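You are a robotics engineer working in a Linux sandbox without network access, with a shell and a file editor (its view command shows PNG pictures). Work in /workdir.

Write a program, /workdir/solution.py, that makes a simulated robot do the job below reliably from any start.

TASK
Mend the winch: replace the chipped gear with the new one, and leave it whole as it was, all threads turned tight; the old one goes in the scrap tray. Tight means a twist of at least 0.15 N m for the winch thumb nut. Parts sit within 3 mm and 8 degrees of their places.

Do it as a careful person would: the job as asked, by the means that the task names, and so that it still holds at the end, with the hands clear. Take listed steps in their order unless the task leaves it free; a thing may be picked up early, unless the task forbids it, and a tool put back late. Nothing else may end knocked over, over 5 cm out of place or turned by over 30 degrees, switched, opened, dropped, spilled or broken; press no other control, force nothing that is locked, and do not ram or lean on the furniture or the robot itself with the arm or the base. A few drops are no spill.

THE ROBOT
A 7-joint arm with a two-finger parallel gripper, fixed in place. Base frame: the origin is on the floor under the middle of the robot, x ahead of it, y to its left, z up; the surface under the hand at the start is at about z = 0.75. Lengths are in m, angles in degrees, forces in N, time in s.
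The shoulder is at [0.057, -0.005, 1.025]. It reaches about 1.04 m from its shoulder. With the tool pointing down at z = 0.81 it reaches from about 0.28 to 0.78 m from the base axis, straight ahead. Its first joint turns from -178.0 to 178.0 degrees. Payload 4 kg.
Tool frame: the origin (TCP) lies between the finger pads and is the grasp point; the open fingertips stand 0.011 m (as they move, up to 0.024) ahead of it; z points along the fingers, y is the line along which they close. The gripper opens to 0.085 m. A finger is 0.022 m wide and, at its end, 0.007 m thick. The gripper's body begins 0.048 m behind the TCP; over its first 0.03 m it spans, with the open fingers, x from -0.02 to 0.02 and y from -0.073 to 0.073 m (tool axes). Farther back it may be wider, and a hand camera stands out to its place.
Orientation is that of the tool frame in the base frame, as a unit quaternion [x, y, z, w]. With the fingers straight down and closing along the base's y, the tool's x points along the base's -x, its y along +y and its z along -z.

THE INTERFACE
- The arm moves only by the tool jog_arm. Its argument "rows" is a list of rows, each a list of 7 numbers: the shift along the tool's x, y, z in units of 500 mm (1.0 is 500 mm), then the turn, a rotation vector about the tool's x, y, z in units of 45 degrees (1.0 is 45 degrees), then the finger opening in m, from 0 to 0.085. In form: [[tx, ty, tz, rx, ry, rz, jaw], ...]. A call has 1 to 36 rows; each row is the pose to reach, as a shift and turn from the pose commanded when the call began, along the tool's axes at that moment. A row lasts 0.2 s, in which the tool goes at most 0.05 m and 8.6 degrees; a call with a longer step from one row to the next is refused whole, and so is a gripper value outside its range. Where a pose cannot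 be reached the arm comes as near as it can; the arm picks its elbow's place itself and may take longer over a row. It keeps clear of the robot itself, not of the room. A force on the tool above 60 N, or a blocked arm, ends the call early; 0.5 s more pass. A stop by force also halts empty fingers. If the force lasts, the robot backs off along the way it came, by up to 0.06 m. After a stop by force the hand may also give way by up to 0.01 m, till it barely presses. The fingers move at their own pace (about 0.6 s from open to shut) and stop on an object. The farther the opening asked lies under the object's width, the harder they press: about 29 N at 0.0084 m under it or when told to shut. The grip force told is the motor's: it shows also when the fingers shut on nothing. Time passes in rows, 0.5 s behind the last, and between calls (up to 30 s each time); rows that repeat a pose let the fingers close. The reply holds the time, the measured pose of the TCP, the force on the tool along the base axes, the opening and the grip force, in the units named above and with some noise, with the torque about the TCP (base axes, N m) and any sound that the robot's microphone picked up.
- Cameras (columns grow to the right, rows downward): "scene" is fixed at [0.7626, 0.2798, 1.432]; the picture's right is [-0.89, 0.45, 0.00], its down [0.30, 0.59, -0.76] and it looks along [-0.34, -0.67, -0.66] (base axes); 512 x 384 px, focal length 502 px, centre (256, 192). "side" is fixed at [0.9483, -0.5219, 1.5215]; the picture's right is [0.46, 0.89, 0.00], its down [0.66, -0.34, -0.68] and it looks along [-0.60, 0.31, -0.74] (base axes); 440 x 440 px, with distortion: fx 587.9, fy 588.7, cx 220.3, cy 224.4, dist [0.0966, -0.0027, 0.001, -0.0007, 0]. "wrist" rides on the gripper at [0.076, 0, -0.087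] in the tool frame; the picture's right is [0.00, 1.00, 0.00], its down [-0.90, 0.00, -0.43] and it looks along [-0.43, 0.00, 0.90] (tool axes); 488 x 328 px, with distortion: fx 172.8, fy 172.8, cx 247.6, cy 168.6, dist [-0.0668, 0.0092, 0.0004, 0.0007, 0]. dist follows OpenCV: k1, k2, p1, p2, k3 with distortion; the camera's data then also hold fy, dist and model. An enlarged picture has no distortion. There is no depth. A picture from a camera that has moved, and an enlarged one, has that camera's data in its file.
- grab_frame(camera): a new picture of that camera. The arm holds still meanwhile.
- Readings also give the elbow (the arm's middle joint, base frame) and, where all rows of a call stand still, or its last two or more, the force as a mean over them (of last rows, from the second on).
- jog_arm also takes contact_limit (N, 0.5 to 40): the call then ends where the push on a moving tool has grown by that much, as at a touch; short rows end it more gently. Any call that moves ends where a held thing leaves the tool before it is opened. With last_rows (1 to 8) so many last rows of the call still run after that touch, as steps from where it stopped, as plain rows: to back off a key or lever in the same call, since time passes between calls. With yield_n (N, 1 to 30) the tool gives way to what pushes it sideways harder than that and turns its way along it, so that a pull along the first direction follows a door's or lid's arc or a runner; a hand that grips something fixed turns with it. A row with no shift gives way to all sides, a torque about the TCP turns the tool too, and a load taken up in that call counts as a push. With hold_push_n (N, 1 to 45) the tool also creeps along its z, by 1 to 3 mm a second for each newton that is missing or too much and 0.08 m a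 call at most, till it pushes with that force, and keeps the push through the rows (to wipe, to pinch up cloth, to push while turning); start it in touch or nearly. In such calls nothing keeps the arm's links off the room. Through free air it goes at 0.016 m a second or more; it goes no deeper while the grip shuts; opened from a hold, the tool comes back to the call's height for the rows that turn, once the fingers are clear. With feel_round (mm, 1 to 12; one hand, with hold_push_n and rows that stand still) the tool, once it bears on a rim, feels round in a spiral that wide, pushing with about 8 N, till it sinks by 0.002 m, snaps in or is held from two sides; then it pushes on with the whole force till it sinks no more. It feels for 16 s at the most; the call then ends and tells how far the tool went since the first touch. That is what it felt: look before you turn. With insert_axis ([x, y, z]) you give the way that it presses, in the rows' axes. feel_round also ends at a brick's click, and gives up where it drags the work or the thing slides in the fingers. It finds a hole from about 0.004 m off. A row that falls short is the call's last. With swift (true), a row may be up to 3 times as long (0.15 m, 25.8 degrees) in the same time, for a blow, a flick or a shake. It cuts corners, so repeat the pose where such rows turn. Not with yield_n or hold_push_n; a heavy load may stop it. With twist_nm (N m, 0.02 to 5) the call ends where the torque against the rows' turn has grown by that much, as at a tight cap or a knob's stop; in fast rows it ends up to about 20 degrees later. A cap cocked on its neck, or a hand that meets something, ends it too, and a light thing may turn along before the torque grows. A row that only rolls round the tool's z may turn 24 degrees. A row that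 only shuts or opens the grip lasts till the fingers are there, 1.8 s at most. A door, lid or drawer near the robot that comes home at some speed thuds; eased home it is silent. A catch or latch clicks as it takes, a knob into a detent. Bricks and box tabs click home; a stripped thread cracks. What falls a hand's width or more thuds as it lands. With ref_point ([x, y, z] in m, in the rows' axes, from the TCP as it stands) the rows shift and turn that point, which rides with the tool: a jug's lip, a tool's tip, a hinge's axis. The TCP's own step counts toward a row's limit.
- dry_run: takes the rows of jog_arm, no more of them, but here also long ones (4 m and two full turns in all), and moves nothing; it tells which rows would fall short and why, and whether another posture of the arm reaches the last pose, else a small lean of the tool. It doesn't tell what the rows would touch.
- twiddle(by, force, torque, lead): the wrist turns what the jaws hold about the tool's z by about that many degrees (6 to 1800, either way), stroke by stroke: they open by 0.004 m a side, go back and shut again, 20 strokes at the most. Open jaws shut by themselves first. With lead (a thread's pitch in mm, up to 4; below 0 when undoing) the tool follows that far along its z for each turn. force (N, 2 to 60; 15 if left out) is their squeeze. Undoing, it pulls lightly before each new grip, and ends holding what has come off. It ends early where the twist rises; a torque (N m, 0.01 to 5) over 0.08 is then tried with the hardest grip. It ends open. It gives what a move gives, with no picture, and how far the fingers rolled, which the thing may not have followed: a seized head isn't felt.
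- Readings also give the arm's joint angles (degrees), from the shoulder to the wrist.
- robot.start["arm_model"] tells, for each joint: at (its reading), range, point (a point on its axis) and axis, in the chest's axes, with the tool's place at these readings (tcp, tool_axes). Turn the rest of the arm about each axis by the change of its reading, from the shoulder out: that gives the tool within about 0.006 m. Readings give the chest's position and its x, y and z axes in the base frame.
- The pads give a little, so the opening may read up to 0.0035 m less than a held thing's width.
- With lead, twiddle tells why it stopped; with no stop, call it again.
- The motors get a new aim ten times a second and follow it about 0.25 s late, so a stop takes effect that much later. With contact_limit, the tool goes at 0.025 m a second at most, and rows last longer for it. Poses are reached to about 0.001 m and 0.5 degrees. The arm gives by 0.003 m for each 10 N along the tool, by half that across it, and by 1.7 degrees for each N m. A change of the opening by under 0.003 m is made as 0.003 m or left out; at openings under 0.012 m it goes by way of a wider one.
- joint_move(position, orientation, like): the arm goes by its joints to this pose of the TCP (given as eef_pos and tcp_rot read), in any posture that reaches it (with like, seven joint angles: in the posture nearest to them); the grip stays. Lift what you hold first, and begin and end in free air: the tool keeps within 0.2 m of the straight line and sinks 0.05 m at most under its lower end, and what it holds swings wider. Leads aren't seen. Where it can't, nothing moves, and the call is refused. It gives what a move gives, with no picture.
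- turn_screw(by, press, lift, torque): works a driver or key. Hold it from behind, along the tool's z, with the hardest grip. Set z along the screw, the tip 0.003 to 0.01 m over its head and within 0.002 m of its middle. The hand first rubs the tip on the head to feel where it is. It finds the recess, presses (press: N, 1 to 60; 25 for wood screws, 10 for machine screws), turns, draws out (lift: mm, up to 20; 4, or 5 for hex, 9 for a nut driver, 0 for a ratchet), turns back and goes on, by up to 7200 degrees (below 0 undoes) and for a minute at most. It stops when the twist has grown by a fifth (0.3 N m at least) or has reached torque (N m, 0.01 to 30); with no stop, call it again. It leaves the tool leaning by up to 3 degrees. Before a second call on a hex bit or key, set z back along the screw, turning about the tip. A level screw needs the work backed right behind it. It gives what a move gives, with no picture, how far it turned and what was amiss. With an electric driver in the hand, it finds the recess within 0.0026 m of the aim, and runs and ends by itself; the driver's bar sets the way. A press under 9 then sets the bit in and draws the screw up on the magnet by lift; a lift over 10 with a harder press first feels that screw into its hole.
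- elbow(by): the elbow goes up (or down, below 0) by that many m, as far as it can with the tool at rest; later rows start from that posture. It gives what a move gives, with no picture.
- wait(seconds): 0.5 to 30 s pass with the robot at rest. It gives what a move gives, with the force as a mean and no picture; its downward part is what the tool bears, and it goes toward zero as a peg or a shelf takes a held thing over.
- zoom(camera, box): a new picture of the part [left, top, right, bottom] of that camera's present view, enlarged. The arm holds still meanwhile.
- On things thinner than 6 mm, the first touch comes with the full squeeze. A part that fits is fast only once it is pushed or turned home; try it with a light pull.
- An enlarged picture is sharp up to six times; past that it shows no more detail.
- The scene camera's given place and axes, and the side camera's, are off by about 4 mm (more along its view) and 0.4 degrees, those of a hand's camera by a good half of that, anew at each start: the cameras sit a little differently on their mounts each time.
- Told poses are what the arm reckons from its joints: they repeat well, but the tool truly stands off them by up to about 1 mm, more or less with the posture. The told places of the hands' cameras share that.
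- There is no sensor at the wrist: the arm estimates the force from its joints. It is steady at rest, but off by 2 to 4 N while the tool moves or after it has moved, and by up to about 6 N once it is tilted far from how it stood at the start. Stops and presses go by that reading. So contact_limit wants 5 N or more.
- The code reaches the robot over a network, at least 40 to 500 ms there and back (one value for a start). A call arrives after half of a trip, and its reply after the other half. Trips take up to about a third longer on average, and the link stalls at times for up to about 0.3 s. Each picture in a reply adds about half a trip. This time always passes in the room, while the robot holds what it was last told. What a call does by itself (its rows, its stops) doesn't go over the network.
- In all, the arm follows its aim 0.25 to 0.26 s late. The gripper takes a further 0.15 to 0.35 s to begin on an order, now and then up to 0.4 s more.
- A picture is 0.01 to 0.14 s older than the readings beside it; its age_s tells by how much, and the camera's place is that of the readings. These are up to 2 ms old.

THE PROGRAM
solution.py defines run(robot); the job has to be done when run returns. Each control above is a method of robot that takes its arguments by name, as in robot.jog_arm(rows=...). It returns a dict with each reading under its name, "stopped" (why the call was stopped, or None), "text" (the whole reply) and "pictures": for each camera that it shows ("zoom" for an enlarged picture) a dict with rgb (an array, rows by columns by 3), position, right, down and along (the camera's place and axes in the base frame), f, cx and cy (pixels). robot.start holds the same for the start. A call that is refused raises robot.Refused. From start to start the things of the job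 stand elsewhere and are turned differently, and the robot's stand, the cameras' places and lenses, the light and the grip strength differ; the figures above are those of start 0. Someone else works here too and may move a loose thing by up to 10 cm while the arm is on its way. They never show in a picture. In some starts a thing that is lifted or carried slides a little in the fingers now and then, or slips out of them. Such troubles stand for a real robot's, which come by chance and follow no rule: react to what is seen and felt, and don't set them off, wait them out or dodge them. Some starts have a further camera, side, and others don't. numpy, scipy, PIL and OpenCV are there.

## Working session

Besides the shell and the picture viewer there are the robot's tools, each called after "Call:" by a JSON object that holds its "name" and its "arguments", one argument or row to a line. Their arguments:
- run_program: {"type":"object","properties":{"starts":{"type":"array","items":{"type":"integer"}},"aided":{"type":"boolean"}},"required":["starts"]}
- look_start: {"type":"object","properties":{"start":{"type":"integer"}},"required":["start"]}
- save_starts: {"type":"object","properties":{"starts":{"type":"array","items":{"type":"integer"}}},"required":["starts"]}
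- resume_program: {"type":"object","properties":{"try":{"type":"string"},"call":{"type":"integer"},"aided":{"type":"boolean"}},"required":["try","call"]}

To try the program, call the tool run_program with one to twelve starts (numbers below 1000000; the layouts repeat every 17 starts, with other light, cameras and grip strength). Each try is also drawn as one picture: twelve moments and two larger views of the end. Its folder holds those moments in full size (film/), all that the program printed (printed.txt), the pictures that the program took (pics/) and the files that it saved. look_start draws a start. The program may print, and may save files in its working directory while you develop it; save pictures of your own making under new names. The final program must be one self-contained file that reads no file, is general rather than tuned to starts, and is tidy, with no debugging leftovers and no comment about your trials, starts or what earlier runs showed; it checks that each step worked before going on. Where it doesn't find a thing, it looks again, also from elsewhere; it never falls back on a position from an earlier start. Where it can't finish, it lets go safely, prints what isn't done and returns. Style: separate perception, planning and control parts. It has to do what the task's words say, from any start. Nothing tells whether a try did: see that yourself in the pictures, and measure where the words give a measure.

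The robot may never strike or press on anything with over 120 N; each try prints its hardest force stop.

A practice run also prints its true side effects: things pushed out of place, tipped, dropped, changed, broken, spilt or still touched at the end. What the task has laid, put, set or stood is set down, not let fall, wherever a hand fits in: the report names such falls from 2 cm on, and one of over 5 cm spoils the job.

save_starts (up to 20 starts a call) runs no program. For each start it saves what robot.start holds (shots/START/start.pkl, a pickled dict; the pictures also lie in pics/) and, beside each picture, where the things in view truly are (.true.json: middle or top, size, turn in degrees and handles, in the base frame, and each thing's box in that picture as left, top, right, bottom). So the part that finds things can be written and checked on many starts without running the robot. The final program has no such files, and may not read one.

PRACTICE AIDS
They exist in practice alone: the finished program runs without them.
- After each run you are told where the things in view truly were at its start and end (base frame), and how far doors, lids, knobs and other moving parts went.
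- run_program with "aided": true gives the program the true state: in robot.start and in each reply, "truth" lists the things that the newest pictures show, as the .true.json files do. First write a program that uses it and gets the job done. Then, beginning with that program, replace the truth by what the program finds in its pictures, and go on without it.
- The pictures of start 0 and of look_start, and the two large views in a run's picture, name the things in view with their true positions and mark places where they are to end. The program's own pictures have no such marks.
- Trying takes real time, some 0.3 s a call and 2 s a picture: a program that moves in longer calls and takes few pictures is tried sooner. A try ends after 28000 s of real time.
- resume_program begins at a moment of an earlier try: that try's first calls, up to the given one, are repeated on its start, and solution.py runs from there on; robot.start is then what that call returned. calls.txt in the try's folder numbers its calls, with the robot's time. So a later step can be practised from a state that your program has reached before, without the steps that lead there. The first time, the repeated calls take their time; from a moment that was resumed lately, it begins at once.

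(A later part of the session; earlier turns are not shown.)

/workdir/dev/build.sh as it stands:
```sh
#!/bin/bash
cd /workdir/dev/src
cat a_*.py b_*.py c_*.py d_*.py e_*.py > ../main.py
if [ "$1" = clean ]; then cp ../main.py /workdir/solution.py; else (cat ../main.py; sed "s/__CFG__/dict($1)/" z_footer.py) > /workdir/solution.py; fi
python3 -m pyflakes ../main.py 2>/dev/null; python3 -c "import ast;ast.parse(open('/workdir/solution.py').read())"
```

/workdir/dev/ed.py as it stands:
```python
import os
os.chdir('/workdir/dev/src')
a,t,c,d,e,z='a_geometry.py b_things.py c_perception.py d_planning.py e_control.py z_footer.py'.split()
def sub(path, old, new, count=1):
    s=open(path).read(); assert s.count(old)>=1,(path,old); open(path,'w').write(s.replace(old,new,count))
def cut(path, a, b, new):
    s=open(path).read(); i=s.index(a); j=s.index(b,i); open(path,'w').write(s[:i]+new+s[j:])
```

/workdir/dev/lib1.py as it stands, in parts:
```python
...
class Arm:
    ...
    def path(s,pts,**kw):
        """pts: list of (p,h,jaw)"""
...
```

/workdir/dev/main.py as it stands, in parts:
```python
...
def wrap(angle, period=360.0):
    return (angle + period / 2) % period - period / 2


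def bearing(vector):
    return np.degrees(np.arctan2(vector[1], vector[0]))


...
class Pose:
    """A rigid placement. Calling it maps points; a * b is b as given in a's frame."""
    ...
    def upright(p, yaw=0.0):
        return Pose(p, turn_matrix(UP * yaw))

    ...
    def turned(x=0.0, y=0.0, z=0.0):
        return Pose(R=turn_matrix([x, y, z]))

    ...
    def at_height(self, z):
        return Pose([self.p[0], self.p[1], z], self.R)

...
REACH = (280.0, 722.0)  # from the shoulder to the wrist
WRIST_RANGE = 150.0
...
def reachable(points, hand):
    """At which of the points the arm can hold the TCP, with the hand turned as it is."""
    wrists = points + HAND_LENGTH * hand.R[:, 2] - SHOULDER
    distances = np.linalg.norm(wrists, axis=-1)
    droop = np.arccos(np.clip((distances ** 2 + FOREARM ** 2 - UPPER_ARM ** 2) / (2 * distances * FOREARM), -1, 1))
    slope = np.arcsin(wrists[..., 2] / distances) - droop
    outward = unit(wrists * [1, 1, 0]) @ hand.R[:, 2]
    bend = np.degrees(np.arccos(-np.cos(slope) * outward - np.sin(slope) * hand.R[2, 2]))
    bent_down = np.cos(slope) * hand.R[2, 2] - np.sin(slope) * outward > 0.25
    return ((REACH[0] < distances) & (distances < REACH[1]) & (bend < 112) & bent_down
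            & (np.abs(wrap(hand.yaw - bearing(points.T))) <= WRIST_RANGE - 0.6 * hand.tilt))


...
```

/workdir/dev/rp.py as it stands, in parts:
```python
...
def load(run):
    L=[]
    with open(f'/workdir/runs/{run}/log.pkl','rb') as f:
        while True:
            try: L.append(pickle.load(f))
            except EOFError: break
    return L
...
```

```bash
cd /workdir && python3 - <<'E'
exec(open('/workdir/dev/ed.py').read())
sub(d,'''    bent_down = np.cos(slope) * hand.R[2, 2] - np.sin(slope) * outward > 0.25
    return ((REACH[0] < distances) & (distances < REACH[1]) & (bend < 112) & bent_down
            & (np.abs(wrap(hand.yaw - bearing(points.T))) <= WRIST_RANGE - 0.6 * hand.tilt))''','''    return ((REACH[0] < distances) & (distances < REACH[1]) & (bend < 110)
            & (np.abs(wrap(hand.yaw - bearing(points.T))) <= WRIST_RANGE - 0.35 * hand.tilt))''')
E
dev/build.sh; python3 - <<'E'
import pickle,sys; sys.path.insert(0,'dev')
from main import *
O=pickle.load(open('runs/020_start4/dry.pkl','rb'))
import collections; C=collections.Counter()
for r,w,lx,ly,_,n,rep,j in O:
    p = Pose.turned(z=-65)([r, 0, 950]); top = Pose.upright(p, -65 + w).at_height(900) * Pose.turned(lx, ly); low = top.at_height(778)
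    m=bool(reachable(low.p, low) and reachable(top.p, top)); t=rep['text'].startswith('every'); C[m,t]+=1
    if m and not t: print(r,w,lx,ly,rep['text'][:200])
print(C)
E
python3 dev/t10.py | sed 's/array//g'
```

```text
Counter({(True, True): 95, (False, False): 33, (False, True): 19})
019_start1 tray 0.96 [  74.32 -649.46  749.4 ] [[396.0, -549.0], [-27.0, -882.0]] 0.3s
first thumb nut 90 r580 w26 lean [  0. -20.] wr 27 pad [-4. -0.  7.] 0.4s -> (([-80., 120.,  25.]), ([-0., 42.]), 'wr 58', 'tilt 28', 'fall 5')
first thumb nut 90 r603 w26 lean [-0. 10.] wr -4 pad [-0.  0.  7.] 0.3s -> (([-100.,  120.,   22.]), ([ -0., -60.]), 'wr 85', 'tilt 20', 'fall 3')
first thumb nut 90 r804 w26 lean [15.  0.] wr -89 pad [0. 0. 5.] 0.2s -> (([-150.,  120.,   22.]), ([  0., -60.]), 'wr -112', 'tilt 30', 'fall 2')
first thumb nut 180 r604 w26 lean [-0. 40.] wr -108 pad [ 8. -0.  2.] 0.4s -> (([-30., 110.,  22.]), ([  0., -60.]), 'wr -108', 'tilt 80', 'fall 4')
first thumb nut 180 r646 w26 lean [ 0. 40.] wr 107 pad [ 8. -0.  2.] 0.4s -> (([-90., 120.,  22.]), ([ -0., -60.]), 'wr 85', 'tilt 80', 'fall 4')
first thumb nut 180 r770 w26 lean [ 0. 30.] wr -125 pad [8. 0. 2.] 0.3s -> (([-100.,  110.,   22.]), ([  0., -60.]), 'wr -101', 'tilt 90', 'fall 5')
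drum gear 23.6 r570 w55 lean [0. 6.] wr 109 pad [0. 0. 7.] 1.4s -> (([-120.,   90.,   24.]), ([ 0., 30.]), 'wr 112', 'tilt 0', 'fall 0')
drum gear 23.6 r609 w24 lean [  0. -24.] wr 64 pad [-0.   0.  -5.7] 1.4s -> (([-120.,   80.,   42.]), ([0., 0.]), 'wr 66', 'tilt 0', 'fall 0')
drum gear 23.6 r789 w55 lean [  6. -17.] wr -55 pad [-4. -0.  7.] 0.6s -> (([ -30., -130.,   25.]), ([  0., -42.]), 'wr -55', 'tilt 2', 'fall -0')
drum gear 140.6 r588 w55 lean [-0. 41.] wr 83 pad [ 4. -0. 12.] 1.0s -> (([-100.,  120.,   21.]), ([  0., -60.]), 'wr 88', 'tilt 40', 'fall 0')
drum gear 140.6 r607 w55 lean [-0. 11.] wr -9 pad [ 0. -0.  7.] 0.6s -> (([-110.,  120.,   33.]), ([ -0., -60.]), 'wr 81', 'tilt 70', 'fall -0')
drum gear 140.6 r793 w55 lean [-10. -11.] wr 31 pad [-8.  -0.   3.5] 0.6s -> (([-100.,  110.,   34.]), ([ 0., 42.]), 'wr 61', 'tilt 88', 'fall 0')
drum gear 180 r586 w55 lean [-0. 40.] wr -132 pad [ 0. -0.  7.] 1.7s -> (([-60., 110.,  34.]), ([  0., -60.]), 'wr -102', 'tilt 80', 'fall 0')
drum gear 180 r649 w55 lean [ -0. -40.] wr -60 pad [-0.  0.  7.] 1.6s -> (([-10., 110.,  37.]), ([-0., 42.]), 'wr -89', 'tilt 98', 'fall 0')
drum gear 180 r793 w55 lean [ 0. 20.] wr 137 pad [2. 0. 7.] 0.7s -> (([-130.,  110.,   33.]), ([ -0., -60.]), 'wr 80', 'tilt 100', 'fall 0')
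chipped gear 131.6 r586 w51 lean [-12.  42.] wr -129 pad [-0. -0.  7.] 0.8s -> (([-110.,  110.,   22.]), ([  0., -60.]), 'wr -95', 'tilt 30', 'fall 0')
chipped gear 131.6 r634 w51 lean [-11.  22.] wr 30 pad [ 6. -0.  5.] 0.6s -> (([-20., 120.,  24.]), ([  0., -60.]), 'wr 59', 'tilt 50', 'fall 0')
chipped gear 131.6 r780 w51 lean [-23. -24.] wr -25 pad [2. 0. 2.] 0.5s -> (([-50., 110.,  40.]), ([ 0., 42.]), 'wr -61', 'tilt 68', 'fall -0')
bridge bar 90 r613 w10 lean [ 0. -0.] wr 56 pad [-0. -0.  7.] 0.5s -> (([-130.,   80.,   31.]), ([46., -0.]), 'wr -21', 'tilt 44', 'fall 8')
bridge bar 90 r617 w10 lean [ 0. -0.] wr -135 pad [-15.   0.   7.] 0.4s -> (([-120.,   80.,   31.]), ([46., -0.]), 'wr -41', 'tilt 44', 'fall 8')
bridge bar 90 NONE
```

Call:
{"name": "run_program", "arguments": {
  "starts": [12,13],
  "aided": true
}}

```text
start 12: the program ran to its end; ended at 1049 s after 457 calls; force stops 0; side effects: none; picture: runs/021_start12/film.png
truly, at the start (base frame, m): new gear middle [0.301, -0.389, 0.764], turned 61.0 degrees; drum gear middle [0.268, -0.495, 0.8], turned 180.0 degrees; bridge bar middle [0.292, -0.495, 0.821], turned 180.0 degrees; winch thumb nut middle [0.364, -0.495, 0.833], turned 180.0 degrees; winch thumb nut middle [0.22, -0.495, 0.833], turned 180.0 degrees; chipped gear middle [0.304, -0.495, 0.8], turned 180.0 degrees; scrap tray top [0.111, -0.437, 0.754], turned 126.0 degrees; plywood board middle [0.67, -0.4, 0.754], turned 166.0 degrees
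truly, at the end (base frame, m): new gear middle [0.304, -0.495, 0.8], turned 61.0 degrees; drum gear middle [0.268, -0.495, 0.8], turned 157.0 degrees; bridge bar middle [0.292, -0.495, 0.821], turned -180.0 degrees; winch thumb nut middle [0.364, -0.495, 0.833], turned 8.0 degrees; winch thumb nut middle [0.22, -0.495, 0.833], turned 34.0 degrees; chipped gear middle [0.111, -0.435, 0.768], turned 163.0 degrees; scrap tray top [0.111, -0.437, 0.754], turned 126.0 degrees; dynamo crank middle [0.386, -0.607, 0.818], turned to 0.0 degrees (shut 0.0, open 360.0); hand dynamo middle [0.42, -0.61, 0.773], turned 175.0 degrees; propeller middle [0.271, -0.739, 0.81], turned -172.0 degrees; scrap tray middle [0.111, -0.437, 0.762], turned 126.0 degrees; fan switch middle [0.177, -0.763, 0.776], turned to -14.0 degrees (shut -14.0, open 14.0); fan second spring middle [0.212, -0.776, 0.768], slid to 0.0084 (shut 0.0, open 0.009); propeller middle [0.39, -0.808, 0.812], turned 138.0 degrees; battery fan model middle [0.235, -0.785, 0.786], turned -172.0 degrees; double-a battery middle [0.23, -0.798, 0.768], turned -82.0 degrees
truly, parts that move: dynamo crank turns from 0 (shut) to 360 (open) degrees: 0 at the start, 0 to 0 on the way, 0 at the end; fan switch turns from -14 (shut) to 14 (open) degrees: -14 at the start, -14 to -14 on the way, -14 at the end; lamp head turns from 0 (shut) to 60 (open) degrees: -0 at the start, -0 to -0 on the way, -0 at the end; fan second spring slides from 0 (shut) to 9 (open) mm: 8.4 at the start, 8.4 to 8.4 on the way, 8.4 at the end; round motor shaft turns from 0 (shut) to 360 (open) degrees: -0 at the start, -0 to -0 on the way, -0 at the end; flat-sided motor shaft turns from 0 (shut) to 360 (open) degrees: -0 at the start, -0 to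 -0 on the way, -0 at the end; fan first spring slides from 0 (shut) to 9 (open) mm: 8.4 at the start, 8.4 to 8.4 on the way, 8.4 at the end; solar fan shaft turns from 0 (shut) to 360 (open) degrees: 32.1 at the start, 32.1 to 32.1 on the way, 32.1 at the end
Trouble while trying to look over the bench: the new gear is nowhere to be seen
Trouble while trying to fit the drum gear: the fingers did not close on the drum gear
The winch is mended.

start 13: the program ran to its end; ended at 757 s after 408 calls; force stops 0; side effects: none; picture: runs/021_start13/film.png
truly, at the start (base frame, m): new gear middle [0.344, -0.597, 0.764], turned -155.0 degrees; drum gear middle [0.168, -0.645, 0.8], turned -180.0 degrees; bridge bar middle [0.192, -0.645, 0.821], turned -180.0 degrees; winch thumb nut middle [0.264, -0.645, 0.833], turned -180.0 degrees; winch thumb nut middle [0.12, -0.645, 0.833], turned -180.0 degrees; chipped gear middle [0.204, -0.645, 0.8], turned -180.0 degrees; scrap tray top [0.132, -0.531, 0.754], turned -97.0 degrees; scrap tray middle [0.132, -0.531, 0.762], turned -97.0 degrees
truly, at the end (base frame, m): new gear middle [0.344, -0.597, 0.764], turned -155.0 degrees; drum gear middle [0.168, -0.645, 0.8], turned -180.0 degrees; bridge bar middle [0.192, -0.645, 0.821], turned 180.0 degrees; winch thumb nut middle [0.264, -0.645, 0.833], turned -180.0 degrees; winch thumb nut middle [0.12, -0.645, 0.833], turned -180.0 degrees; chipped gear middle [0.204, -0.645, 0.8], turned -180.0 degrees; scrap tray top [0.132, -0.531, 0.754], turned -97.0 degrees; dynamo crank middle [0.287, -0.757, 0.818], turned to 0.0 degrees (shut 0.0, open 360.0); scrap tray middle [0.132, -0.531, 0.762], turned -97.0 degrees; hand dynamo middle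 [0.32, -0.76, 0.773], turned 175.0 degrees; propeller middle [0.171, -0.889, 0.81], turned -172.0 degrees; fan switch middle [0.077, -0.913, 0.776], turned to -14.0 degrees (shut -14.0, open 14.0); battery fan model middle [0.135, -0.935, 0.786], turned -172.0 degrees; double-a battery middle [0.13, -0.948, 0.768], turned -82.0 degrees; propeller middle [0.291, -0.958, 0.812], turned 138.0 degrees; double-a battery middle [0.116, -0.954, 0.768], turned 98.0 degrees
truly, parts that move: dynamo crank turns from 0 (shut) to 360 (open) degrees: 0 at the start, 0 to 0 on the way, 0 at the end; fan switch turns from -14 (shut) to 14 (open) degrees: -14 at the start, -14 to -14 on the way, -14 at the end; lamp head turns from 0 (shut) to 60 (open) degrees: -0 at the start, -0 to -0 on the way, -0 at the end; fan second spring slides from 0 (shut) to 9 (open) mm: 8.4 at the start, 8.4 to 8.4 on the way, 8.4 at the end; round motor shaft turns from 0 (shut) to 360 (open) degrees: -0 at the start, -0 to -0 on the way, -0 at the end; flat-sided motor shaft turns from 0 (shut) to 360 (open) degrees: -0 at the start, -0 to -0 on the way, -0 at the end; holder second spring slides from 0 (shut) to 9 (open) mm: -0 at the start, -0 to -0 on the way, -0 at the end
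Trouble while trying to look over the bench: the new gear is nowhere to be seen
Trouble while trying to look over the bench: the new gear is nowhere to be seen
Trouble while trying to look over the bench: the new gear is nowhere to be seen
Trouble while trying to look over the bench: the new gear is nowhere to be seen
Trouble while trying to look over the bench: the new gear is nowhere to be seen
Trouble while trying to look over the bench: the new gear is nowhere to be seen
Not done: look over the bench; take off the first thumb nut; take off the second thumb nut; take off the bridge bar; take off the drum gear; put the c
```

```bash
cd /workdir && head -8 runs/021_start13/full.txt | cut -c1-230; echo; cut -c1-200 runs/021_start12/full.txt
```

```text
   18/27s pinpoint WHOLE_WINCH -> <[ 194.  -641.   752.1] yaw 0.3 lean [0.1 0. ]> 0.85 (1.1s)
   18/27s pinpoint WHOLE_WINCH -> <[ 190.1 -643.5  752. ] yaw 0.3 lean [-0.  0.]> 0.90 (1.1s)
   18/27s pinpoint WHOLE_WINCH -> <[ 191.9 -647.4  752.1] yaw 0.3 lean [-0.1 -0.1]> 0.98 (1.1s)
   18/27s pinpoint WHOLE_WINCH -> <[ 196.3 -645.   752.2] yaw 0.2 lean [ 0.1 -0.1]> 0.89 (1.1s)
   18/27s pinpoint WHOLE_WINCH -> <[ 195.6 -645.3  752.3] yaw 0.2 lean [ 0.1 -0.1]> 0.85 (1.1s)
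   18/27s pinpoint WHOLE_WINCH -> <[ 191.8 -647.2  752. ] yaw 0.3 lean [-0.1 -0.1]> 0.87 (1.1s)
   18/27s pinpoint WHOLE_WINCH -> <[ 190.2 -643.2  752.1] yaw 0.2 lean [-0.1  0. ]> 0.88 (1.0s)
   18/27s pinpoint WHOLE_WINCH -> <[ 193.8 -641.6  752.2] yaw 0.4 lean [0.1 0.1]> 0.88 (1.0s)

   18/30s pinpoint WHOLE_WINCH -> <[ 289.9 -493.4  751.6] yaw 0.0 lean [0.1 0. ]> 0.98 (1.1s)
   18/30s pinpoint WHOLE_WINCH -> <[ 291.4 -496.6  752. ] yaw -0.0 lean [-0.1  0. ]> 0.92 (1.2s)
   18/30s pinpoint WHOLE_WINCH -> <[ 294.5 -495.3  751.4] yaw -0.0 lean [-0.1 -0.1]> 0.97 (1.1s)
   18/30s pinpoint WHOLE_WINCH -> <[ 292.8 -492.   752. ] yaw -0.1 lean [ 0.1 -0.1]> 0.89 (1.2s)
   18/30s pinpoint WHOLE_WINCH -> <[ 292.5 -492.2  751.8] yaw -0.1 lean [ 0.1 -0.1]> 0.87 (1.1s)
   18/30s pinpoint WHOLE_WINCH -> <[ 294.2 -494.9  751.6] yaw 0.0 lean [-0.1 -0.1]> 0.96 (1.0s)
   18/30s pinpoint WHOLE_WINCH -> <[ 291.4 -496.7  751.5] yaw -0.1 lean [-0.1  0. ]> 0.88 (1.0s)
   18/30s pinpoint WHOLE_WINCH -> <[ 289.9 -493.8  751.7] yaw -0.0 lean [0. 0.]> 0.96 (1.1s)
   18/30s calibrate  -> <[ 292.1 -494.4  752.6] yaw -0.0 lean [ 0. -0.]> 0.90 (12.3s)
   22/54s press  -> -2.51 (0.0s)
Done: find the winch
   31/69s find_tray  -> 0.91 <[ 110.7 -435.6  750.1] yaw 127.0 lean [0. 0.]> (0.2s)
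   39/82s find_lying GEAR near [ 302. -392.  762.] TRUE [ 301. -389.  764.] t0 y61.0 [ 304. -495.  800.] t0 y180.0 -> <[ 301.4 -389.2  754. ] yaw 76.4 lean [1.4 9.5]> 0.85 0.50 (2.9s)
   47/101s find_lying GEAR near [ -26. -728.  762.] TRUE [ 301. -389.  764.] t0 y61.0 [ 304. -495.  800.] t0 y180.0 -> <[  -6.9 -732.6  776.3] yaw -98.5 lean [107.3  22.7]> 0.30 0.35 (3.0s)
   63/135s find_lying GEAR near [ 260. -809.  762.] TRUE [ 301. -389.  764.] t0 y61.0 [ 304. -495.  800.] t0 y180.0 -> <[ 274.1 -761.5  774.4] yaw -160.8 lean [-72.8  -6.4]> 0.18 0.38 (2.5s)
   79/164s find_lying GEAR near [ 292. -801.  762.] TRUE [ 301. -389.  764.] t0 y61.0 [ 304. -495.  800.] t0 y180.0 -> <[ 299.2 -748.1  834.3] yaw 109.6 lean [-70.3   8.9]> 0.06 0.29 (2.7s)
   103/209s find_lying GEAR near [ 385. -846.  762.] TRUE [ 301. -389.  764.] t0 y61.0 [ 304. -495.  800.] t0 y180.0 -> <[ 401.7 -836.2  784.1] yaw 133.0 lean [-94. -13.]> 0.20 0.38 (2.2s)
   111/224s find_lying GEAR near [ -11. -735.  762.] TRUE [ 301. -389.  764.] t0 y61.0 [ 304. -495.  800.] t0 y180.0 -> <[ -12.9 -735.3  775.7] yaw 111.7 lean [-47.1 108.2]> 0.28 0.30 (2.7s)
Trouble while trying to look over the bench: the new gear is nowhere to be seen
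   127/254s find_lying GEAR near [ 302. -393.  762.] TRUE [ 301. -389.  764.] t0 y61.0 [ 304. -495.  800.] t0 y180.0 -> <[ 301.2 -389.2  754.2] yaw 106.5 lean [6.3 8.2]> 0.85 0.50 (2.9s)
Done: look over the bench
   135/270s plan_grasp first thumb nut -> Grasp(<[ 364.  -494.5  852.9] yaw -0.0 lean [0. 0.]> 26 True) (0.0s)
   137/273s pinpoint NUT -> <[ 363.4 -494.4  826.1] yaw -1.9 lean [ 0. -0.]> 0.94 (0.2s)
   137/273s plan_grasp first thumb nut -> Grasp(<[ 363.4 -494.4  852.9] yaw -0.0 lean [0. 0.]> 26 True) (0.0s)
   166/378s nudge  -> 5.10 (0.0s)
   166/378s plan_parking  -> <[ 372.1 -414.5  776.9] yaw 96.6 lean [0. 0.]> (0.4s)
   169/385s press  -> 0.48 (0.0s)
   172/389s pinpoint NUT -> <[ 371.  -415.2  750.1] yaw -2.6 lean [ 0. -0.]> 0.83 (0.1s)
Done: take off the first thumb nut
   172/389s plan_grasp second thumb nut -> Grasp(<[ 220.  -494.3  852.9] yaw -0.0 lean [0. 0.]> 26 True) (0.0s)
   174/393s pinpoint NUT -> <[ 219.7 -494.5  826.1] yaw 0.9 lean [ 0. -0.]> 0.96 (0.1s)
   174/393s plan_grasp second thumb nut -> Grasp(<[ 219.7 -494.5  852.9] yaw -0.0 lean [0. 0.]> 26 True) (0.0s)
   206/498s nudge  -> 4.10 (0.0s)
   206/498s plan_parking  -> <[ 232.1 -414.3  776.9] yaw 84.1 lean [0. 0.]> (0.3s)
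   209/505s press  -> -0.71 (0.0s)
   212/509s pinpoint NUT -> <[ 230.7 -415.4  750.1] yaw 0.8 lean [ 0. -0.]> 0.91 (0.1s)
Done: take off the second thumb nut
   212/509s plan_grasp bridge bar -> Grasp(<[ 292.  -494.4  841.8] yaw -0.0 lean [0. 0.]> 20 True) (0.0s)
   214/512s pinpoint BAR -> <[ 291.7 -494.4  816.1] yaw -0.0 lean [ 0. -0.]> 1.00 (0.2s)
   214/512s plan_grasp bridge bar -> Grasp(<[ 291.7 -494.4  841.8] yaw -0.0 lean [0. 0.]> 20 True) (0.0s)
   222/524s plan_parking  -> <[ 432.1 -444.5  775.9] yaw 90.2 lean [0. 0.]> (0.3s)
   225/532s press  -> 0.19 (0.0s)
   228/536s pinpoint BAR -> <[ 432.5 -444.5  750.1] yaw 89.5 lean [-0.  0.]> 1.00 (0.6s)
Done: take off the bridge bar
   228/536s plan_grasp drum gear -> Grasp(<[ 268.  -494.4  828. ] yaw -0.0 lean [0. 0.]> 24 True) (0.0s)
   230/540s pinpoint DRUM -> <[ 267.3 -494.5  786.1] yaw -7.0 lean [ 0. -0.]> 0.93 (0.3s)
   230/540s plan_grasp drum gear -> Grasp(<[ 267.3 -494.5  828. ] yaw -0.0 lean [0. 0.]> 24 True) (0.0s)
   239/553s plan_parking  -> <[ 292.  -594.4  791.8] yaw 0.3 lean [0. 0.]> (0.3s)
   242/560s press  -> 0.11 (0.0s)
   245/564s pinpoint DRUM -> <[ 293.3 -593.6  750.1] yaw -7.0 lean [ 0. -0.]> 0.92 (0.4s)
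Done: take off the drum gear
   245/564s plan_grasp chipped gear -> Grasp(<[ 304.  -494.4  830.4] yaw -0.0 lean [0. 0.]> 12 True) (0.0s)
   247/566s pinpoint GEAR -> <[ 303.5 -494.5  786.1] yaw -0.1 lean [ 0. -0.]> 0.87 (0.5s)
   247/566s plan_grasp chipped gear -> Grasp(<[ 303.5 -494.5  830.4] yaw -0.0 lean [0. 0.]> 12 True) (0.0s)
   255/579s find_tray  -> 0.96 <[ 110.3 -436.2  750.1] yaw 126.0 lean [0. 0.]> (0.0s)
   257/584s press  -> 0.30 (0.0s)
   260/587s pinpoint GEAR -> <[ 110.2 -434.8  754.1] yaw -17.2 lean [0. 0.]> 0.87 (0.5s)
Done: put the chipped gear in the scrap tray
   262/590s pinpoint MOTOR -> <[ 337.8 -494.5  786.1] yaw -0.0 lean [ 0. -0.]> 0.99 (0.2s)
   262/590s plan_grasp new gear -> Grasp(<[ 301.4 -388.5  773.1] yaw -111.2 lean [-0.  -0.3]> 51 False) (0.7s)
   269/607s plan_parking  -> <[ 302.1 -394.4  772.7] yaw -111.0 lean [-0. 12.]> (0.4s)
   272/613s press  -> 0.58 (0.0s)
   275/617s pinpoint GEAR -> <[ 303.8 -391.   750.1] yaw 61.2 lean [-0. -0.]> 0.91 (0.6s)
   275/617s plan_grasp new gear -> Grasp(<[ 303.8 -391.   794.4] yaw -0.0 lean [0. 0.]> 12 True) (0.1s)
   277/622s pinpoint GEAR -> <[ 303.3 -391.3  750.1] yaw 61.2 lean [-0.  0.]> 0.91 (0.5s)
   277/622s plan_grasp new gear -> Grasp(<[ 303.3 -391.3  794.4] yaw -0.0 lean [0. 0.]> 12 True) (0.1s)
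   284/633s measure_grip GEAR <[ -0.2  -0.  -44.5] yaw 61.1 lean [0. 0.]> -> <[  0.   -0.5 -44.4] yaw 61.4 lean [-0.5  0.2]> 0.94 (1.7s)
   289/646s press  -> 0.31 (0.0s)
   292/649s pinpoint GEAR -> <[ 303.4 -494.4  786.1] yaw 60.9 lean [0. 0.]> 0.91 (0.5s)
Done: fit the new gear
   292/649s plan_grasp drum gear -> Grasp(<[ 293.3 -593.6  792. ] yaw -0.0 lean [0. 0.]> 24 True) (0.1s)
   294/652s pinpoint DRUM -> <[ 293.2 -593.5  750.1] yaw -7.0 lean [ 0. -0.]> 0.92 (0.4s)
   294/652s plan_grasp drum gear -> Grasp(<[ 293.2 -593.5  792. ] yaw -0.0 lean [0. 0.]> 24 True) (0.1s)
Trouble while trying to fit the drum gear: the fingers did not close on the drum gear
   318/693s find_lying DRUM near [ 211. -572.  762.] TRUE [ 209. -574.  764.] t0 y-180.0 -> <[ 209.2 -573.8  750.7] yaw -103.7 lean [0.2 0.1]> 0.86 0.85 (2.5s)
   318/693s plan_grasp drum gear -> Grasp(<[ 209.2 -573.8  792. ] yaw 30.0 lean [0. 0.]> 24 True) (0.1s)
   320/697s pinpoint DRUM -> <[ 209.  -573.8  750.1] yaw -103.7 lean [0. 0.]> 0.95 (0.4s)
   320/697s plan_grasp drum gear -> Grasp(<[ 209.  -573.8  792. ] yaw 30.0 lean [0. 0.]> 24 True) (0.1s)
   328/709s measure_grip DRUM <[  0.2   0.  -41.7] yaw -133.2 lean [0. 0.]> -> <[  0.2  -0.4 -41.3] yaw -133.2 lean [0.1 0.3]> 0.91 (1.6s)
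   331/720s press  -> 0.30 (0.0s)
   334/723s pinpoint DRUM -> <[ 267.4 -494.2  786.1] yaw -126.9 lean [0. 0.]> 0.94 (0.4s)
Done: fit the drum gear
   334/723s plan_grasp bridge bar -> Grasp(<[ 432.5 -444.5  775.8] yaw 89.5 lean [0. 0.]> 20 True) (0.1s)
   336/727s pinpoint BAR -> <[ 432.5 -444.6  750.1] yaw 89.5 lean [-0.  0.]> 1.00 (0.6s)
   336/727s plan_grasp bridge bar -> Grasp(<[ 432.5 -444.6  775.8] yaw 89.5 lean [0. 0.]> 20 True) (0.1s)
   347/742s measure_grip BAR <[  0.1   0.  -25.6] yaw 0.2 lean [0. 0.]> -> <[ -0.3  -0.5 -25.1] yaw 0.2 lean [0. 0.]> 0.99 (0.6s)
   349/751s press  -> 0.84 (0.0s)
   352/755s pinpoint BAR -> <[ 291.6 -493.8  816.1] yaw 0.1 lean [-0. -0.]> 0.99 (0.2s)
Done: fit the bridge bar
   352/755s plan_grasp first thumb nut -> Grasp(<[ 371.  -415.2  776.9] yaw 45.0 lean [0. 0.]> 26 True) (0.1s)
   354/757s pinpoint NUT -> <[ 370.9 -415.3  750.1] yaw -3.8 lean [ 0. -0.]> 0.94 (0.1s)
   354/757s plan_grasp first thumb nut -> Grasp(<[ 370.9 -415.3  776.9] yaw 60.0 lean [0. 0.]> 26 True) (0.1s)
   364/771s measure_grip NUT <[ -0.1  -0.  -27.5] yaw -63.5 lean [0. 0.]> -> <[  0.7  -0.4 -26.6] yaw -63.8 lean [ 1.5 -0.9]> 0.95 (0.2s)
   367/778s press  -> 0.77 (0.0s)
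   397/890s twist_tight  -> True (0.0s)
   400/892s pinpoint NUT -> <[ 363.7 -494.   826. ] yaw 0.7 lean [ 0. -0.]> 0.93 (0.1s)
   400/892s height_on_pin  -> -0.11 (0.2s)
Done: screw the first thumb nut on tight
   400/892s plan_grasp second thumb nut -> Grasp(<[ 230.7 -415.4  776.9] yaw -60.0 lean [0. 0.]> 26 True) (0.1s)
   402/895s pinpoint NUT -> <[ 231.3 -414.9  750.1] yaw 1.4 lean [-0. -0.]> 0.89 (0.1s)
   402/895s plan_grasp second thumb nut -> Grasp(<[ 231.3 -414.9  776.9] yaw -60.0 lean [0. 0.]> 26 True) (0.1s)
   411/908s measure_grip NUT <[ -0.    0.  -26.5] yaw 61.6 lean [0. 0.]> -> <[  1.6  -0.5 -25.6] yaw 60.7 lean [-1.8 -0.5]> 0.89 (0.2s)
   415/915s press  -> 1.08 (0.0s)
   446/1030s twist_tight  -> True (0.0s)
   449/1033s pinpoint NUT -> <[ 220.  -494.5  826.6] yaw -0.3 lean [ 0. -0.]> 0.97 (0.1s)
   449/1033s height_on_pin  -> 0.55 (0.2s)
Done: screw the second thumb nut on tight
Done: check that the chipped gear is still in the tray
The winch is mended.
```

```bash
cd /workdir && ls && ls dev dev/src runs | head -120 && wc -l dev/src/* && cat dev/src/a_geometry.py dev/src/b_things.py
```

```text
dev
pics
runs
shots
solution.py
start0
v
dev:
V.pkl
build.sh
calls.py
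cases
cs.py
ed.py
extract.py
fit.pkl
lab.py
lib0.py
lib1.py
main.py
mont.py
rp.py
src
src_v1
t1.py
t10.py
t2.py
t3.py
t4.py
t5.py
t6.py
t7.py
t8.py
t9.py
vis0.py

dev/src:
a_geometry.py
b_things.py
c_perception.py
d_planning.py
e_control.py
z_footer.py

runs:
002_start4
003_start4
004_start4
005_start4
006_start4
007_start4
008_start4
009_start4
010_start4
011_start4
012_start4
013_start4
014_start4
015_start14
015_start6
015_start7
016_start14
016_start3
017_start14
018_start14
018_start3
019_start0
019_start1
019_start10
019_start11
019_start2
019_start5
019_start8
019_start9
020_start4
021_start12
021_start13
  212 dev/src/a_geometry.py
   92 dev/src/b_things.py
  451 dev/src/c_perception.py
  311 dev/src/d_planning.py
  542 dev/src/e_control.py
   95 dev/src/z_footer.py
 1703 total
"""Mend the winch: swap its chipped gear for the new one and put it together again.

Order of work: both thumb nuts, the bridge bar and the drum gear come off and are parked on the
bench; the chipped gear goes into the scrap tray; the new gear, the drum gear, the bar and the nuts
go on, and the nuts are turned tight.

Lengths are in mm and angles in degrees; only Arm and View see the robot's own units. The hand's
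frame has its origin at the TCP, z up along the fingers, x toward the hand camera and y along the
line on which the fingers close.
"""
import copy
import itertools
from functools import cached_property, lru_cache

import cv2
import numpy as np
from scipy import ndimage
from scipy.spatial.transform import Rotation

# ======================================================================================= geometry

UP = np.array([0.0, 0.0, 1.0])


def wrap(angle, period=360.0):
    return (angle + period / 2) % period - period / 2


def bearing(vector):
    return np.degrees(np.arctan2(vector[1], vector[0]))


def unit(vectors):
    return vectors / (np.linalg.norm(vectors, axis=-1, keepdims=True) + 1e-9)


def level_distance(one, other):
    return np.linalg.norm(one[..., :2] - other[..., :2], axis=-1)


def span(half, step):
    """Evenly spaced values from -half to half, zero among them."""
    count = int(half / step)
    return np.arange(-count, count + 1) * float(step)


def lattice(*axes):
    return np.array(list(itertools.product(*axes)), float)


def turn_matrix(vector):
    return Rotation.from_rotvec(vector, degrees=True).as_matrix()


def turn_vector(matrix):
    return Rotation.from_matrix(matrix).as_rotvec(degrees=True)


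class Pose:
    """A rigid placement. Calling it maps points; a * b is b as given in a's frame."""

    def __init__(self, p=(0, 0, 0), R=np.eye(3)):
        self.p, self.R = np.array(p, float), R

    @staticmethod
    def upright(p, yaw=0.0):
        return Pose(p, turn_matrix(UP * yaw))

    @staticmethod
    def turned(x=0.0, y=0.0, z=0.0):
        return Pose(R=turn_matrix([x, y, z]))

    def __call__(self, points):
        return np.asarray(points) @ self.R.T + self.p

    def __mul__(self, other):
        return Pose(self(other.p), self.R @ other.R)

    def inv(self):
        return Pose(-self.p @ self.R, self.R.T)

    def moved(self, shift=(0, 0, 0), turn=(0, 0, 0)):
        """Shifted, and turned about its own origin, both in the outer axes."""
        return Pose(self.p + shift, turn_matrix(turn) @ self.R)

    def at_height(self, z):
        return Pose([self.p[0], self.p[1], z], self.R)

    @property
    def yaw(self):
        return bearing([self.R[0, 0] + self.R[1, 1], self.R[1, 0] - self.R[0, 1]])

    @property
    def lean(self):
        """The turn that follows the yaw, in the axes that the yaw gives."""
        return turn_vector(turn_matrix(-UP * self.yaw) @ self.R)

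    @property
    def tilt(self):
        return np.degrees(np.arccos(np.clip(self.R[2, 2], -1, 1)))


def circle(radius, x=0.0):
    angles = np.linspace(0, 2 * np.pi, 48, endpoint=False)
    return np.c_[x + radius * np.cos(angles), radius * np.sin(angles)]


def box(x0, x1, y0, y1):
    return np.array([[x1, y1], [x0, y1], [x0, y0], [x1, y0]], float)


def rectangle(length, width):
    return box(-length / 2, length / 2, -width / 2, width / 2)


def cog(teeth, first=0.0):
    """Outline of a module 2 spur gear whose first tooth points along the given angle."""
    radii = teeth + np.array([-2.32, 0.0, 1.7, 1.7, 0.0, -2.32])
    root = 1.65 if teeth > 12 else 1.42
    flanks = np.arcsin(np.array([-root, -1.32, -0.5, 0.5, 1.32, root]) / radii)
    angles = np.radians(first + np.arange(teeth)[:, None] * 360 / teeth) + flanks
    return np.stack([radii * np.cos(angles), radii * np.sin(angles)], -1).reshape(-1, 2)


def trace(outline, height, spacing):
    """Points spread evenly along an outline at a height, and the outline's direction at each."""
    sides = np.roll(outline, -1, axis=0) - outline
    lengths = np.linalg.norm(sides, axis=1)
    starts = np.r_[0, np.cumsum(lengths)]
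    stations = np.arange(0.4 * spacing, starts[-1], spacing)
    side = np.searchsorted(starts, stations) - 1
    directions = sides[side] / lengths[side, None]
    points = outline[side] + directions * (stations - starts[side])[:, None]
    return np.c_[points, np.full(len(side), height)], np.c_[directions, np.zeros(len(side))]


class Slab:
    """An outline extruded from low to high; rims are the heights where it shows as an edge."""

    GRAIN = 0.2

    def __init__(self, outline, low, high, colour=None, rims=()):
        self.outline, self.low, self.high, self.colour, self.rims = outline, low, high, colour, rims
        hull = cv2.convexHull(outline.astype(np.float32))[:, 0]
        self.corners = np.vstack([np.c_[hull, np.full(len(hull), z)] for z in (low, high)])

    def shifted(self, x, z, rims=True):
        return Slab(self.outline + [x, 0], self.low + z, self.high + z, self.colour,
                    [rim + z for rim in self.rims if rims])

    @cached_property
    def _raster(self):
        origin = self.outline.min(0) - 1
        cells = (self.outline - origin) / self.GRAIN
        inside = np.zeros((cells.max(0)[::-1] + 5).astype(int), np.uint8)
        cv2.fillPoly(inside, [np.round(cells * 16).astype(np.int32)], 1, shift=4)
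        return origin, cv2.erode(inside, np.ones((3, 3))) > 0

    def hides(self, points, eye):
        """Which of the points the slab covers, as seen from the eye."""
        origin, inside = self._raster
        rays = eye - points
        ends = (np.array([[self.low + 0.1], [self.high - 0.1]]) - points[:, 2]) / (rays[:, 2] + 1e-9)
        enter, leave = np.clip(np.sort(ends, axis=0), 0, 1)
        stations = enter[:, None] + (leave - enter)[:, None] * np.linspace(0, 1, 12)
        cells = (points[:, None, :2] + stations[..., None] * rays[:, None, :2] - origin) / self.GRAIN
        cells = np.clip(np.round(cells), 0, np.array(inside.shape[::-1]) - 1).astype(int)
        return (leave > enter) & inside[cells[..., 1], cells[..., 0]].any(1)


class Shape:
    """A solid made of slabs, with marks (outline, height) on its faces. The first slab is the main
    one: the solid is sought by its colour and its middle."""

    def __init__(self, slabs, marks=()):
        self.slabs, self.marks, self.colour = slabs, marks, slabs[0].colour
        self.corners = np.vstack([slab.corners for slab in slabs])
        self.height = self.corners[:, 2].max()
        self.radius = np.linalg.norm(self.corners[:, :2], axis=1).max()
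        self.middle = UP * (slabs[0].low + slabs[0].high) / 2
        self.footprint = cv2.contourArea(slabs[0].outline.astype(np.float32))

    @cached_property
    def edges(self):
        """Points and directions on the rims and marks; closer on small ones, so that holes count."""
        lines = [(slab.outline, rim) for slab in self.slabs for rim in slab.rims] + list(self.marks)
        traces = [trace(outline, height, np.sqrt(cv2.arcLength(outline.astype(np.float32), True)) / 12)
                  for outline, height in lines]
        return tuple(np.vstack(part) for part in zip(*traces))

    @cached_property
    def skin(self):
        """Points spread over the sides and the undersides."""
        rings = []
        for slab in self.slabs:
            hull = slab.corners[:len(slab.corners) // 2, :2].astype(float)
            spacing = np.sqrt(cv2.arcLength(hull.astype(np.float32), True)) / 2
            rings += [trace(hull, z, spacing)[0]
                      for z in np.linspace(slab.low, slab.high, 2 + int((slab.high - slab.low) / 25))]
            rings.append(trace((hull + 2 * hull.mean(0)) / 3, slab.low, spacing)[0])
        return np.vstack(rings)

    def hides(self, points, eye):
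        return np.any([slab.hides(points, eye) for slab in self.slabs], axis=0)

    def carrying(self, loads):
        """This shape with others on it, each given as (shape, x, z, whether its edges count)."""
        slabs = [slab.shifted(x, z, rims) for shape, x, z, rims in loads for slab in shape.slabs]
        marks = [(outline + [x, 0], height + z)
                 for shape, x, z, rims in loads if rims for outline, height in shape.marks]
        return Shape(self.slabs + slabs, list(self.marks) + marks)


# ======================================================================= the winch, parts and hand

# The winch's frame lies on the bench under the middle of the bar, x toward the motor.
STUDS_X, GEAR_X, DRUM_X, MOTOR_X = (72.0, -72.0), 12.0, -24.0, 46.0
DECK_Z, BAR_Z, NUT_Z, SHAFT_TIP_Z, STUD_TIP_Z = 36.0, 66.0, 76.0, 72.6, 90.0
WHEEL_TEETH, PINION_TEETH, DRUM_TEETH = 24, 10, 26
WHEEL_FIRST_TOOTH = 7.5
THREAD_PITCH, THREAD_LENGTH = 1.0, 6.0
TRAY_FLOOR = 4.0
BENCH_Z = 750.0  # roughly; the true height is felt

FRAME = Shape(
    [Slab(rectangle(167.4, 71.5), 0, DECK_Z + 0.3, "blue", [DECK_Z + 0.3])]
    + [Slab(circle(6, x), DECK_Z, BAR_Z, "blue") for x in STUDS_X]
    + [Slab(circle(3, x), BAR_Z, STUD_TIP_Z - 1) for x in STUDS_X]
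    + [Slab(circle(2, x), DECK_Z, SHAFT_TIP_Z - 1) for x in (GEAR_X, DRUM_X)],
    [(circle(2, x), STUD_TIP_Z) for x in STUDS_X]
    + [(circle(1.3, x), SHAFT_TIP_Z) for x in (GEAR_X, DRUM_X)])
MOTOR = Shape([Slab(cog(PINION_TEETH), 0, 8.6, None, [8.6])])
GEAR = Shape([Slab(cog(WHEEL_TEETH, WHEEL_FIRST_TOOTH), 0, 6.7, "yellow", [0, 6.7]),
              Slab(cog(PINION_TEETH), 6.7, 18.7, "yellow", [6.7, 18.7]),
              Slab(circle(5.9), 18.7, 29, "yellow", [29])], [(circle(2.9), z) for z in (0, 29)])
DRUM = Shape([Slab(cog(DRUM_TEETH), 9.5, 16, "red", [9.5, 16]),
              Slab(circle(6), 0, 9.5, "red", [0]),
              Slab(circle(11), 16, 27),
              Slab(circle(11.9), 27, 29, "red", [27, 29])], [(circle(2.9), z) for z in (0, 29)])
BAR = Shape([Slab(rectangle(168, 20), 0, 10, "white", [0, 10])],
            [(circle(3.3 if x in STUDS_X else 2.4, x), z) for x in (*STUDS_X, GEAR_X, DRUM_X) for z in (0, 10)])
NUT = Shape([Slab(circle(12.85), 3.7, 14, "green", [3.7, 14]), Slab(circle(6), 0, 3.7, "green", [0])],
            [(circle(3.7), z) for z in (0, 14)])
TRAY = Shape([Slab(rectangle(88, 100), 0, TRAY_FLOOR, "orange")]
             + [Slab(box(x, x + 4, -50, 50), 0, 24, "orange") for x in (-44, 40)]
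             + [Slab(box(-44, 44, y, y + 4), 0, 24, "orange") for y in (-50, 46)])
WHOLE_WINCH = FRAME.carrying([(GEAR, GEAR_X, DECK_Z, False), (DRUM, DRUM_X, DECK_Z, False),
                              (MOTOR, MOTOR_X, DECK_Z, False), (BAR, 0, BAR_Z, True)]
                             + [(NUT, x, NUT_Z, True) for x in STUDS_X])


class Hold:
    """A way to grip a part: across a width, on a face that reaches from low to high over its foot.
    The fingertips stay above floor. An edgewise hold closes along the part's axis."""

    def __init__(self, width, low, high, floor=-np.inf, edgewise=False):
        self.width, self.middle, self.floor, self.edgewise = width, UP * (low + high) / 2, floor, edgewise


class Thing:
    """Something on the bench. A part of the winch also has a seat there (x, z), the height of the
    pin that it goes over, and holds. It is fitted by the first, the fingertips at a height over its
    foot. While a thing is lost, its pose is the last that was known."""

    def __init__(self, name, shape, seat=None, pin_z=None, holds=(), tips_z=None):
        self.name, self.shape, self.pin_z, self.holds = name, shape, pin_z, holds
        self.seat = seat and Pose([seat[0], 0, seat[1]])
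        self.grip_z = holds and tips_z + fingertip_depth(holds[0].width)
        self.pose, self.lost, self.mounted = None, True, False
        self.grip = self.width = None  # while it is held: its pose in the hand, and the width gripped
        self.grasps_tried = []


NUT_HOLDS = [Hold(25.7, 3.7, 14)]
BAR_HOLDS = [Hold(20, 0, 10), Hold(10, 0, 10, edgewise=True)]
DRUM_HOLDS = [Hold(23.8, 22, 29, floor=17), Hold(55.2, 9.5, 16)]
GEAR_HOLDS = [Hold(11.8, 18.7, 29, floor=19.5), Hold(51.2, 0, 6.7)]

PAD_HALF_WIDTH = 11.0
JAW_CLEARANCE = 14.0


def fingertip_depth(opening):
    """How far the fingertips stand out beyond the TCP."""
    return float(np.interp(opening, [13, 26, 45, 65, 85], [24.3, 23.8, 21.9, 17.8, 11.0]))


@lru_cache(maxsize=None)
def hand_shape(opening):
    tip, inner = -fingertip_depth(opening), opening / 2
    links = [(11.5, inner + 8, tip, tip + 20), (13, inner + 16, tip + 20, tip + 38),
             (16, inner + 28, tip + 38, 32), (20, min(inner + 42, 73), 32, 48)]
    fingers = [Slab(box(-half, half, side * inner, side * outer), low, high)
               for half, outer, low, high in links for side in (-1, 1)]
    return Shape(fingers + [Slab(box(-12, 12, -70, 70), 48, 58), Slab(box(-20, 20, -70, 70), 58, 78),
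                            Slab(circle(42), 78, 160), Slab(box(-60, -35, -18, 18), 82, 125)])


@lru_cache(maxsize=None)
def hand_skin(width):
    """Points on the hand, with its camera and the forearm, as it closes on a width."""
    rest = Shape([Slab(box(62, 100, -15, 15), 79, 120), Slab(circle(46), 170, 270)])
    shut = hand_shape(round(width)).slabs[:2]
    return np.vstack([hand_shape(round(width + JAW_CLEARANCE)).skin, rest.skin, *(slab.corners for slab in shut)])
```

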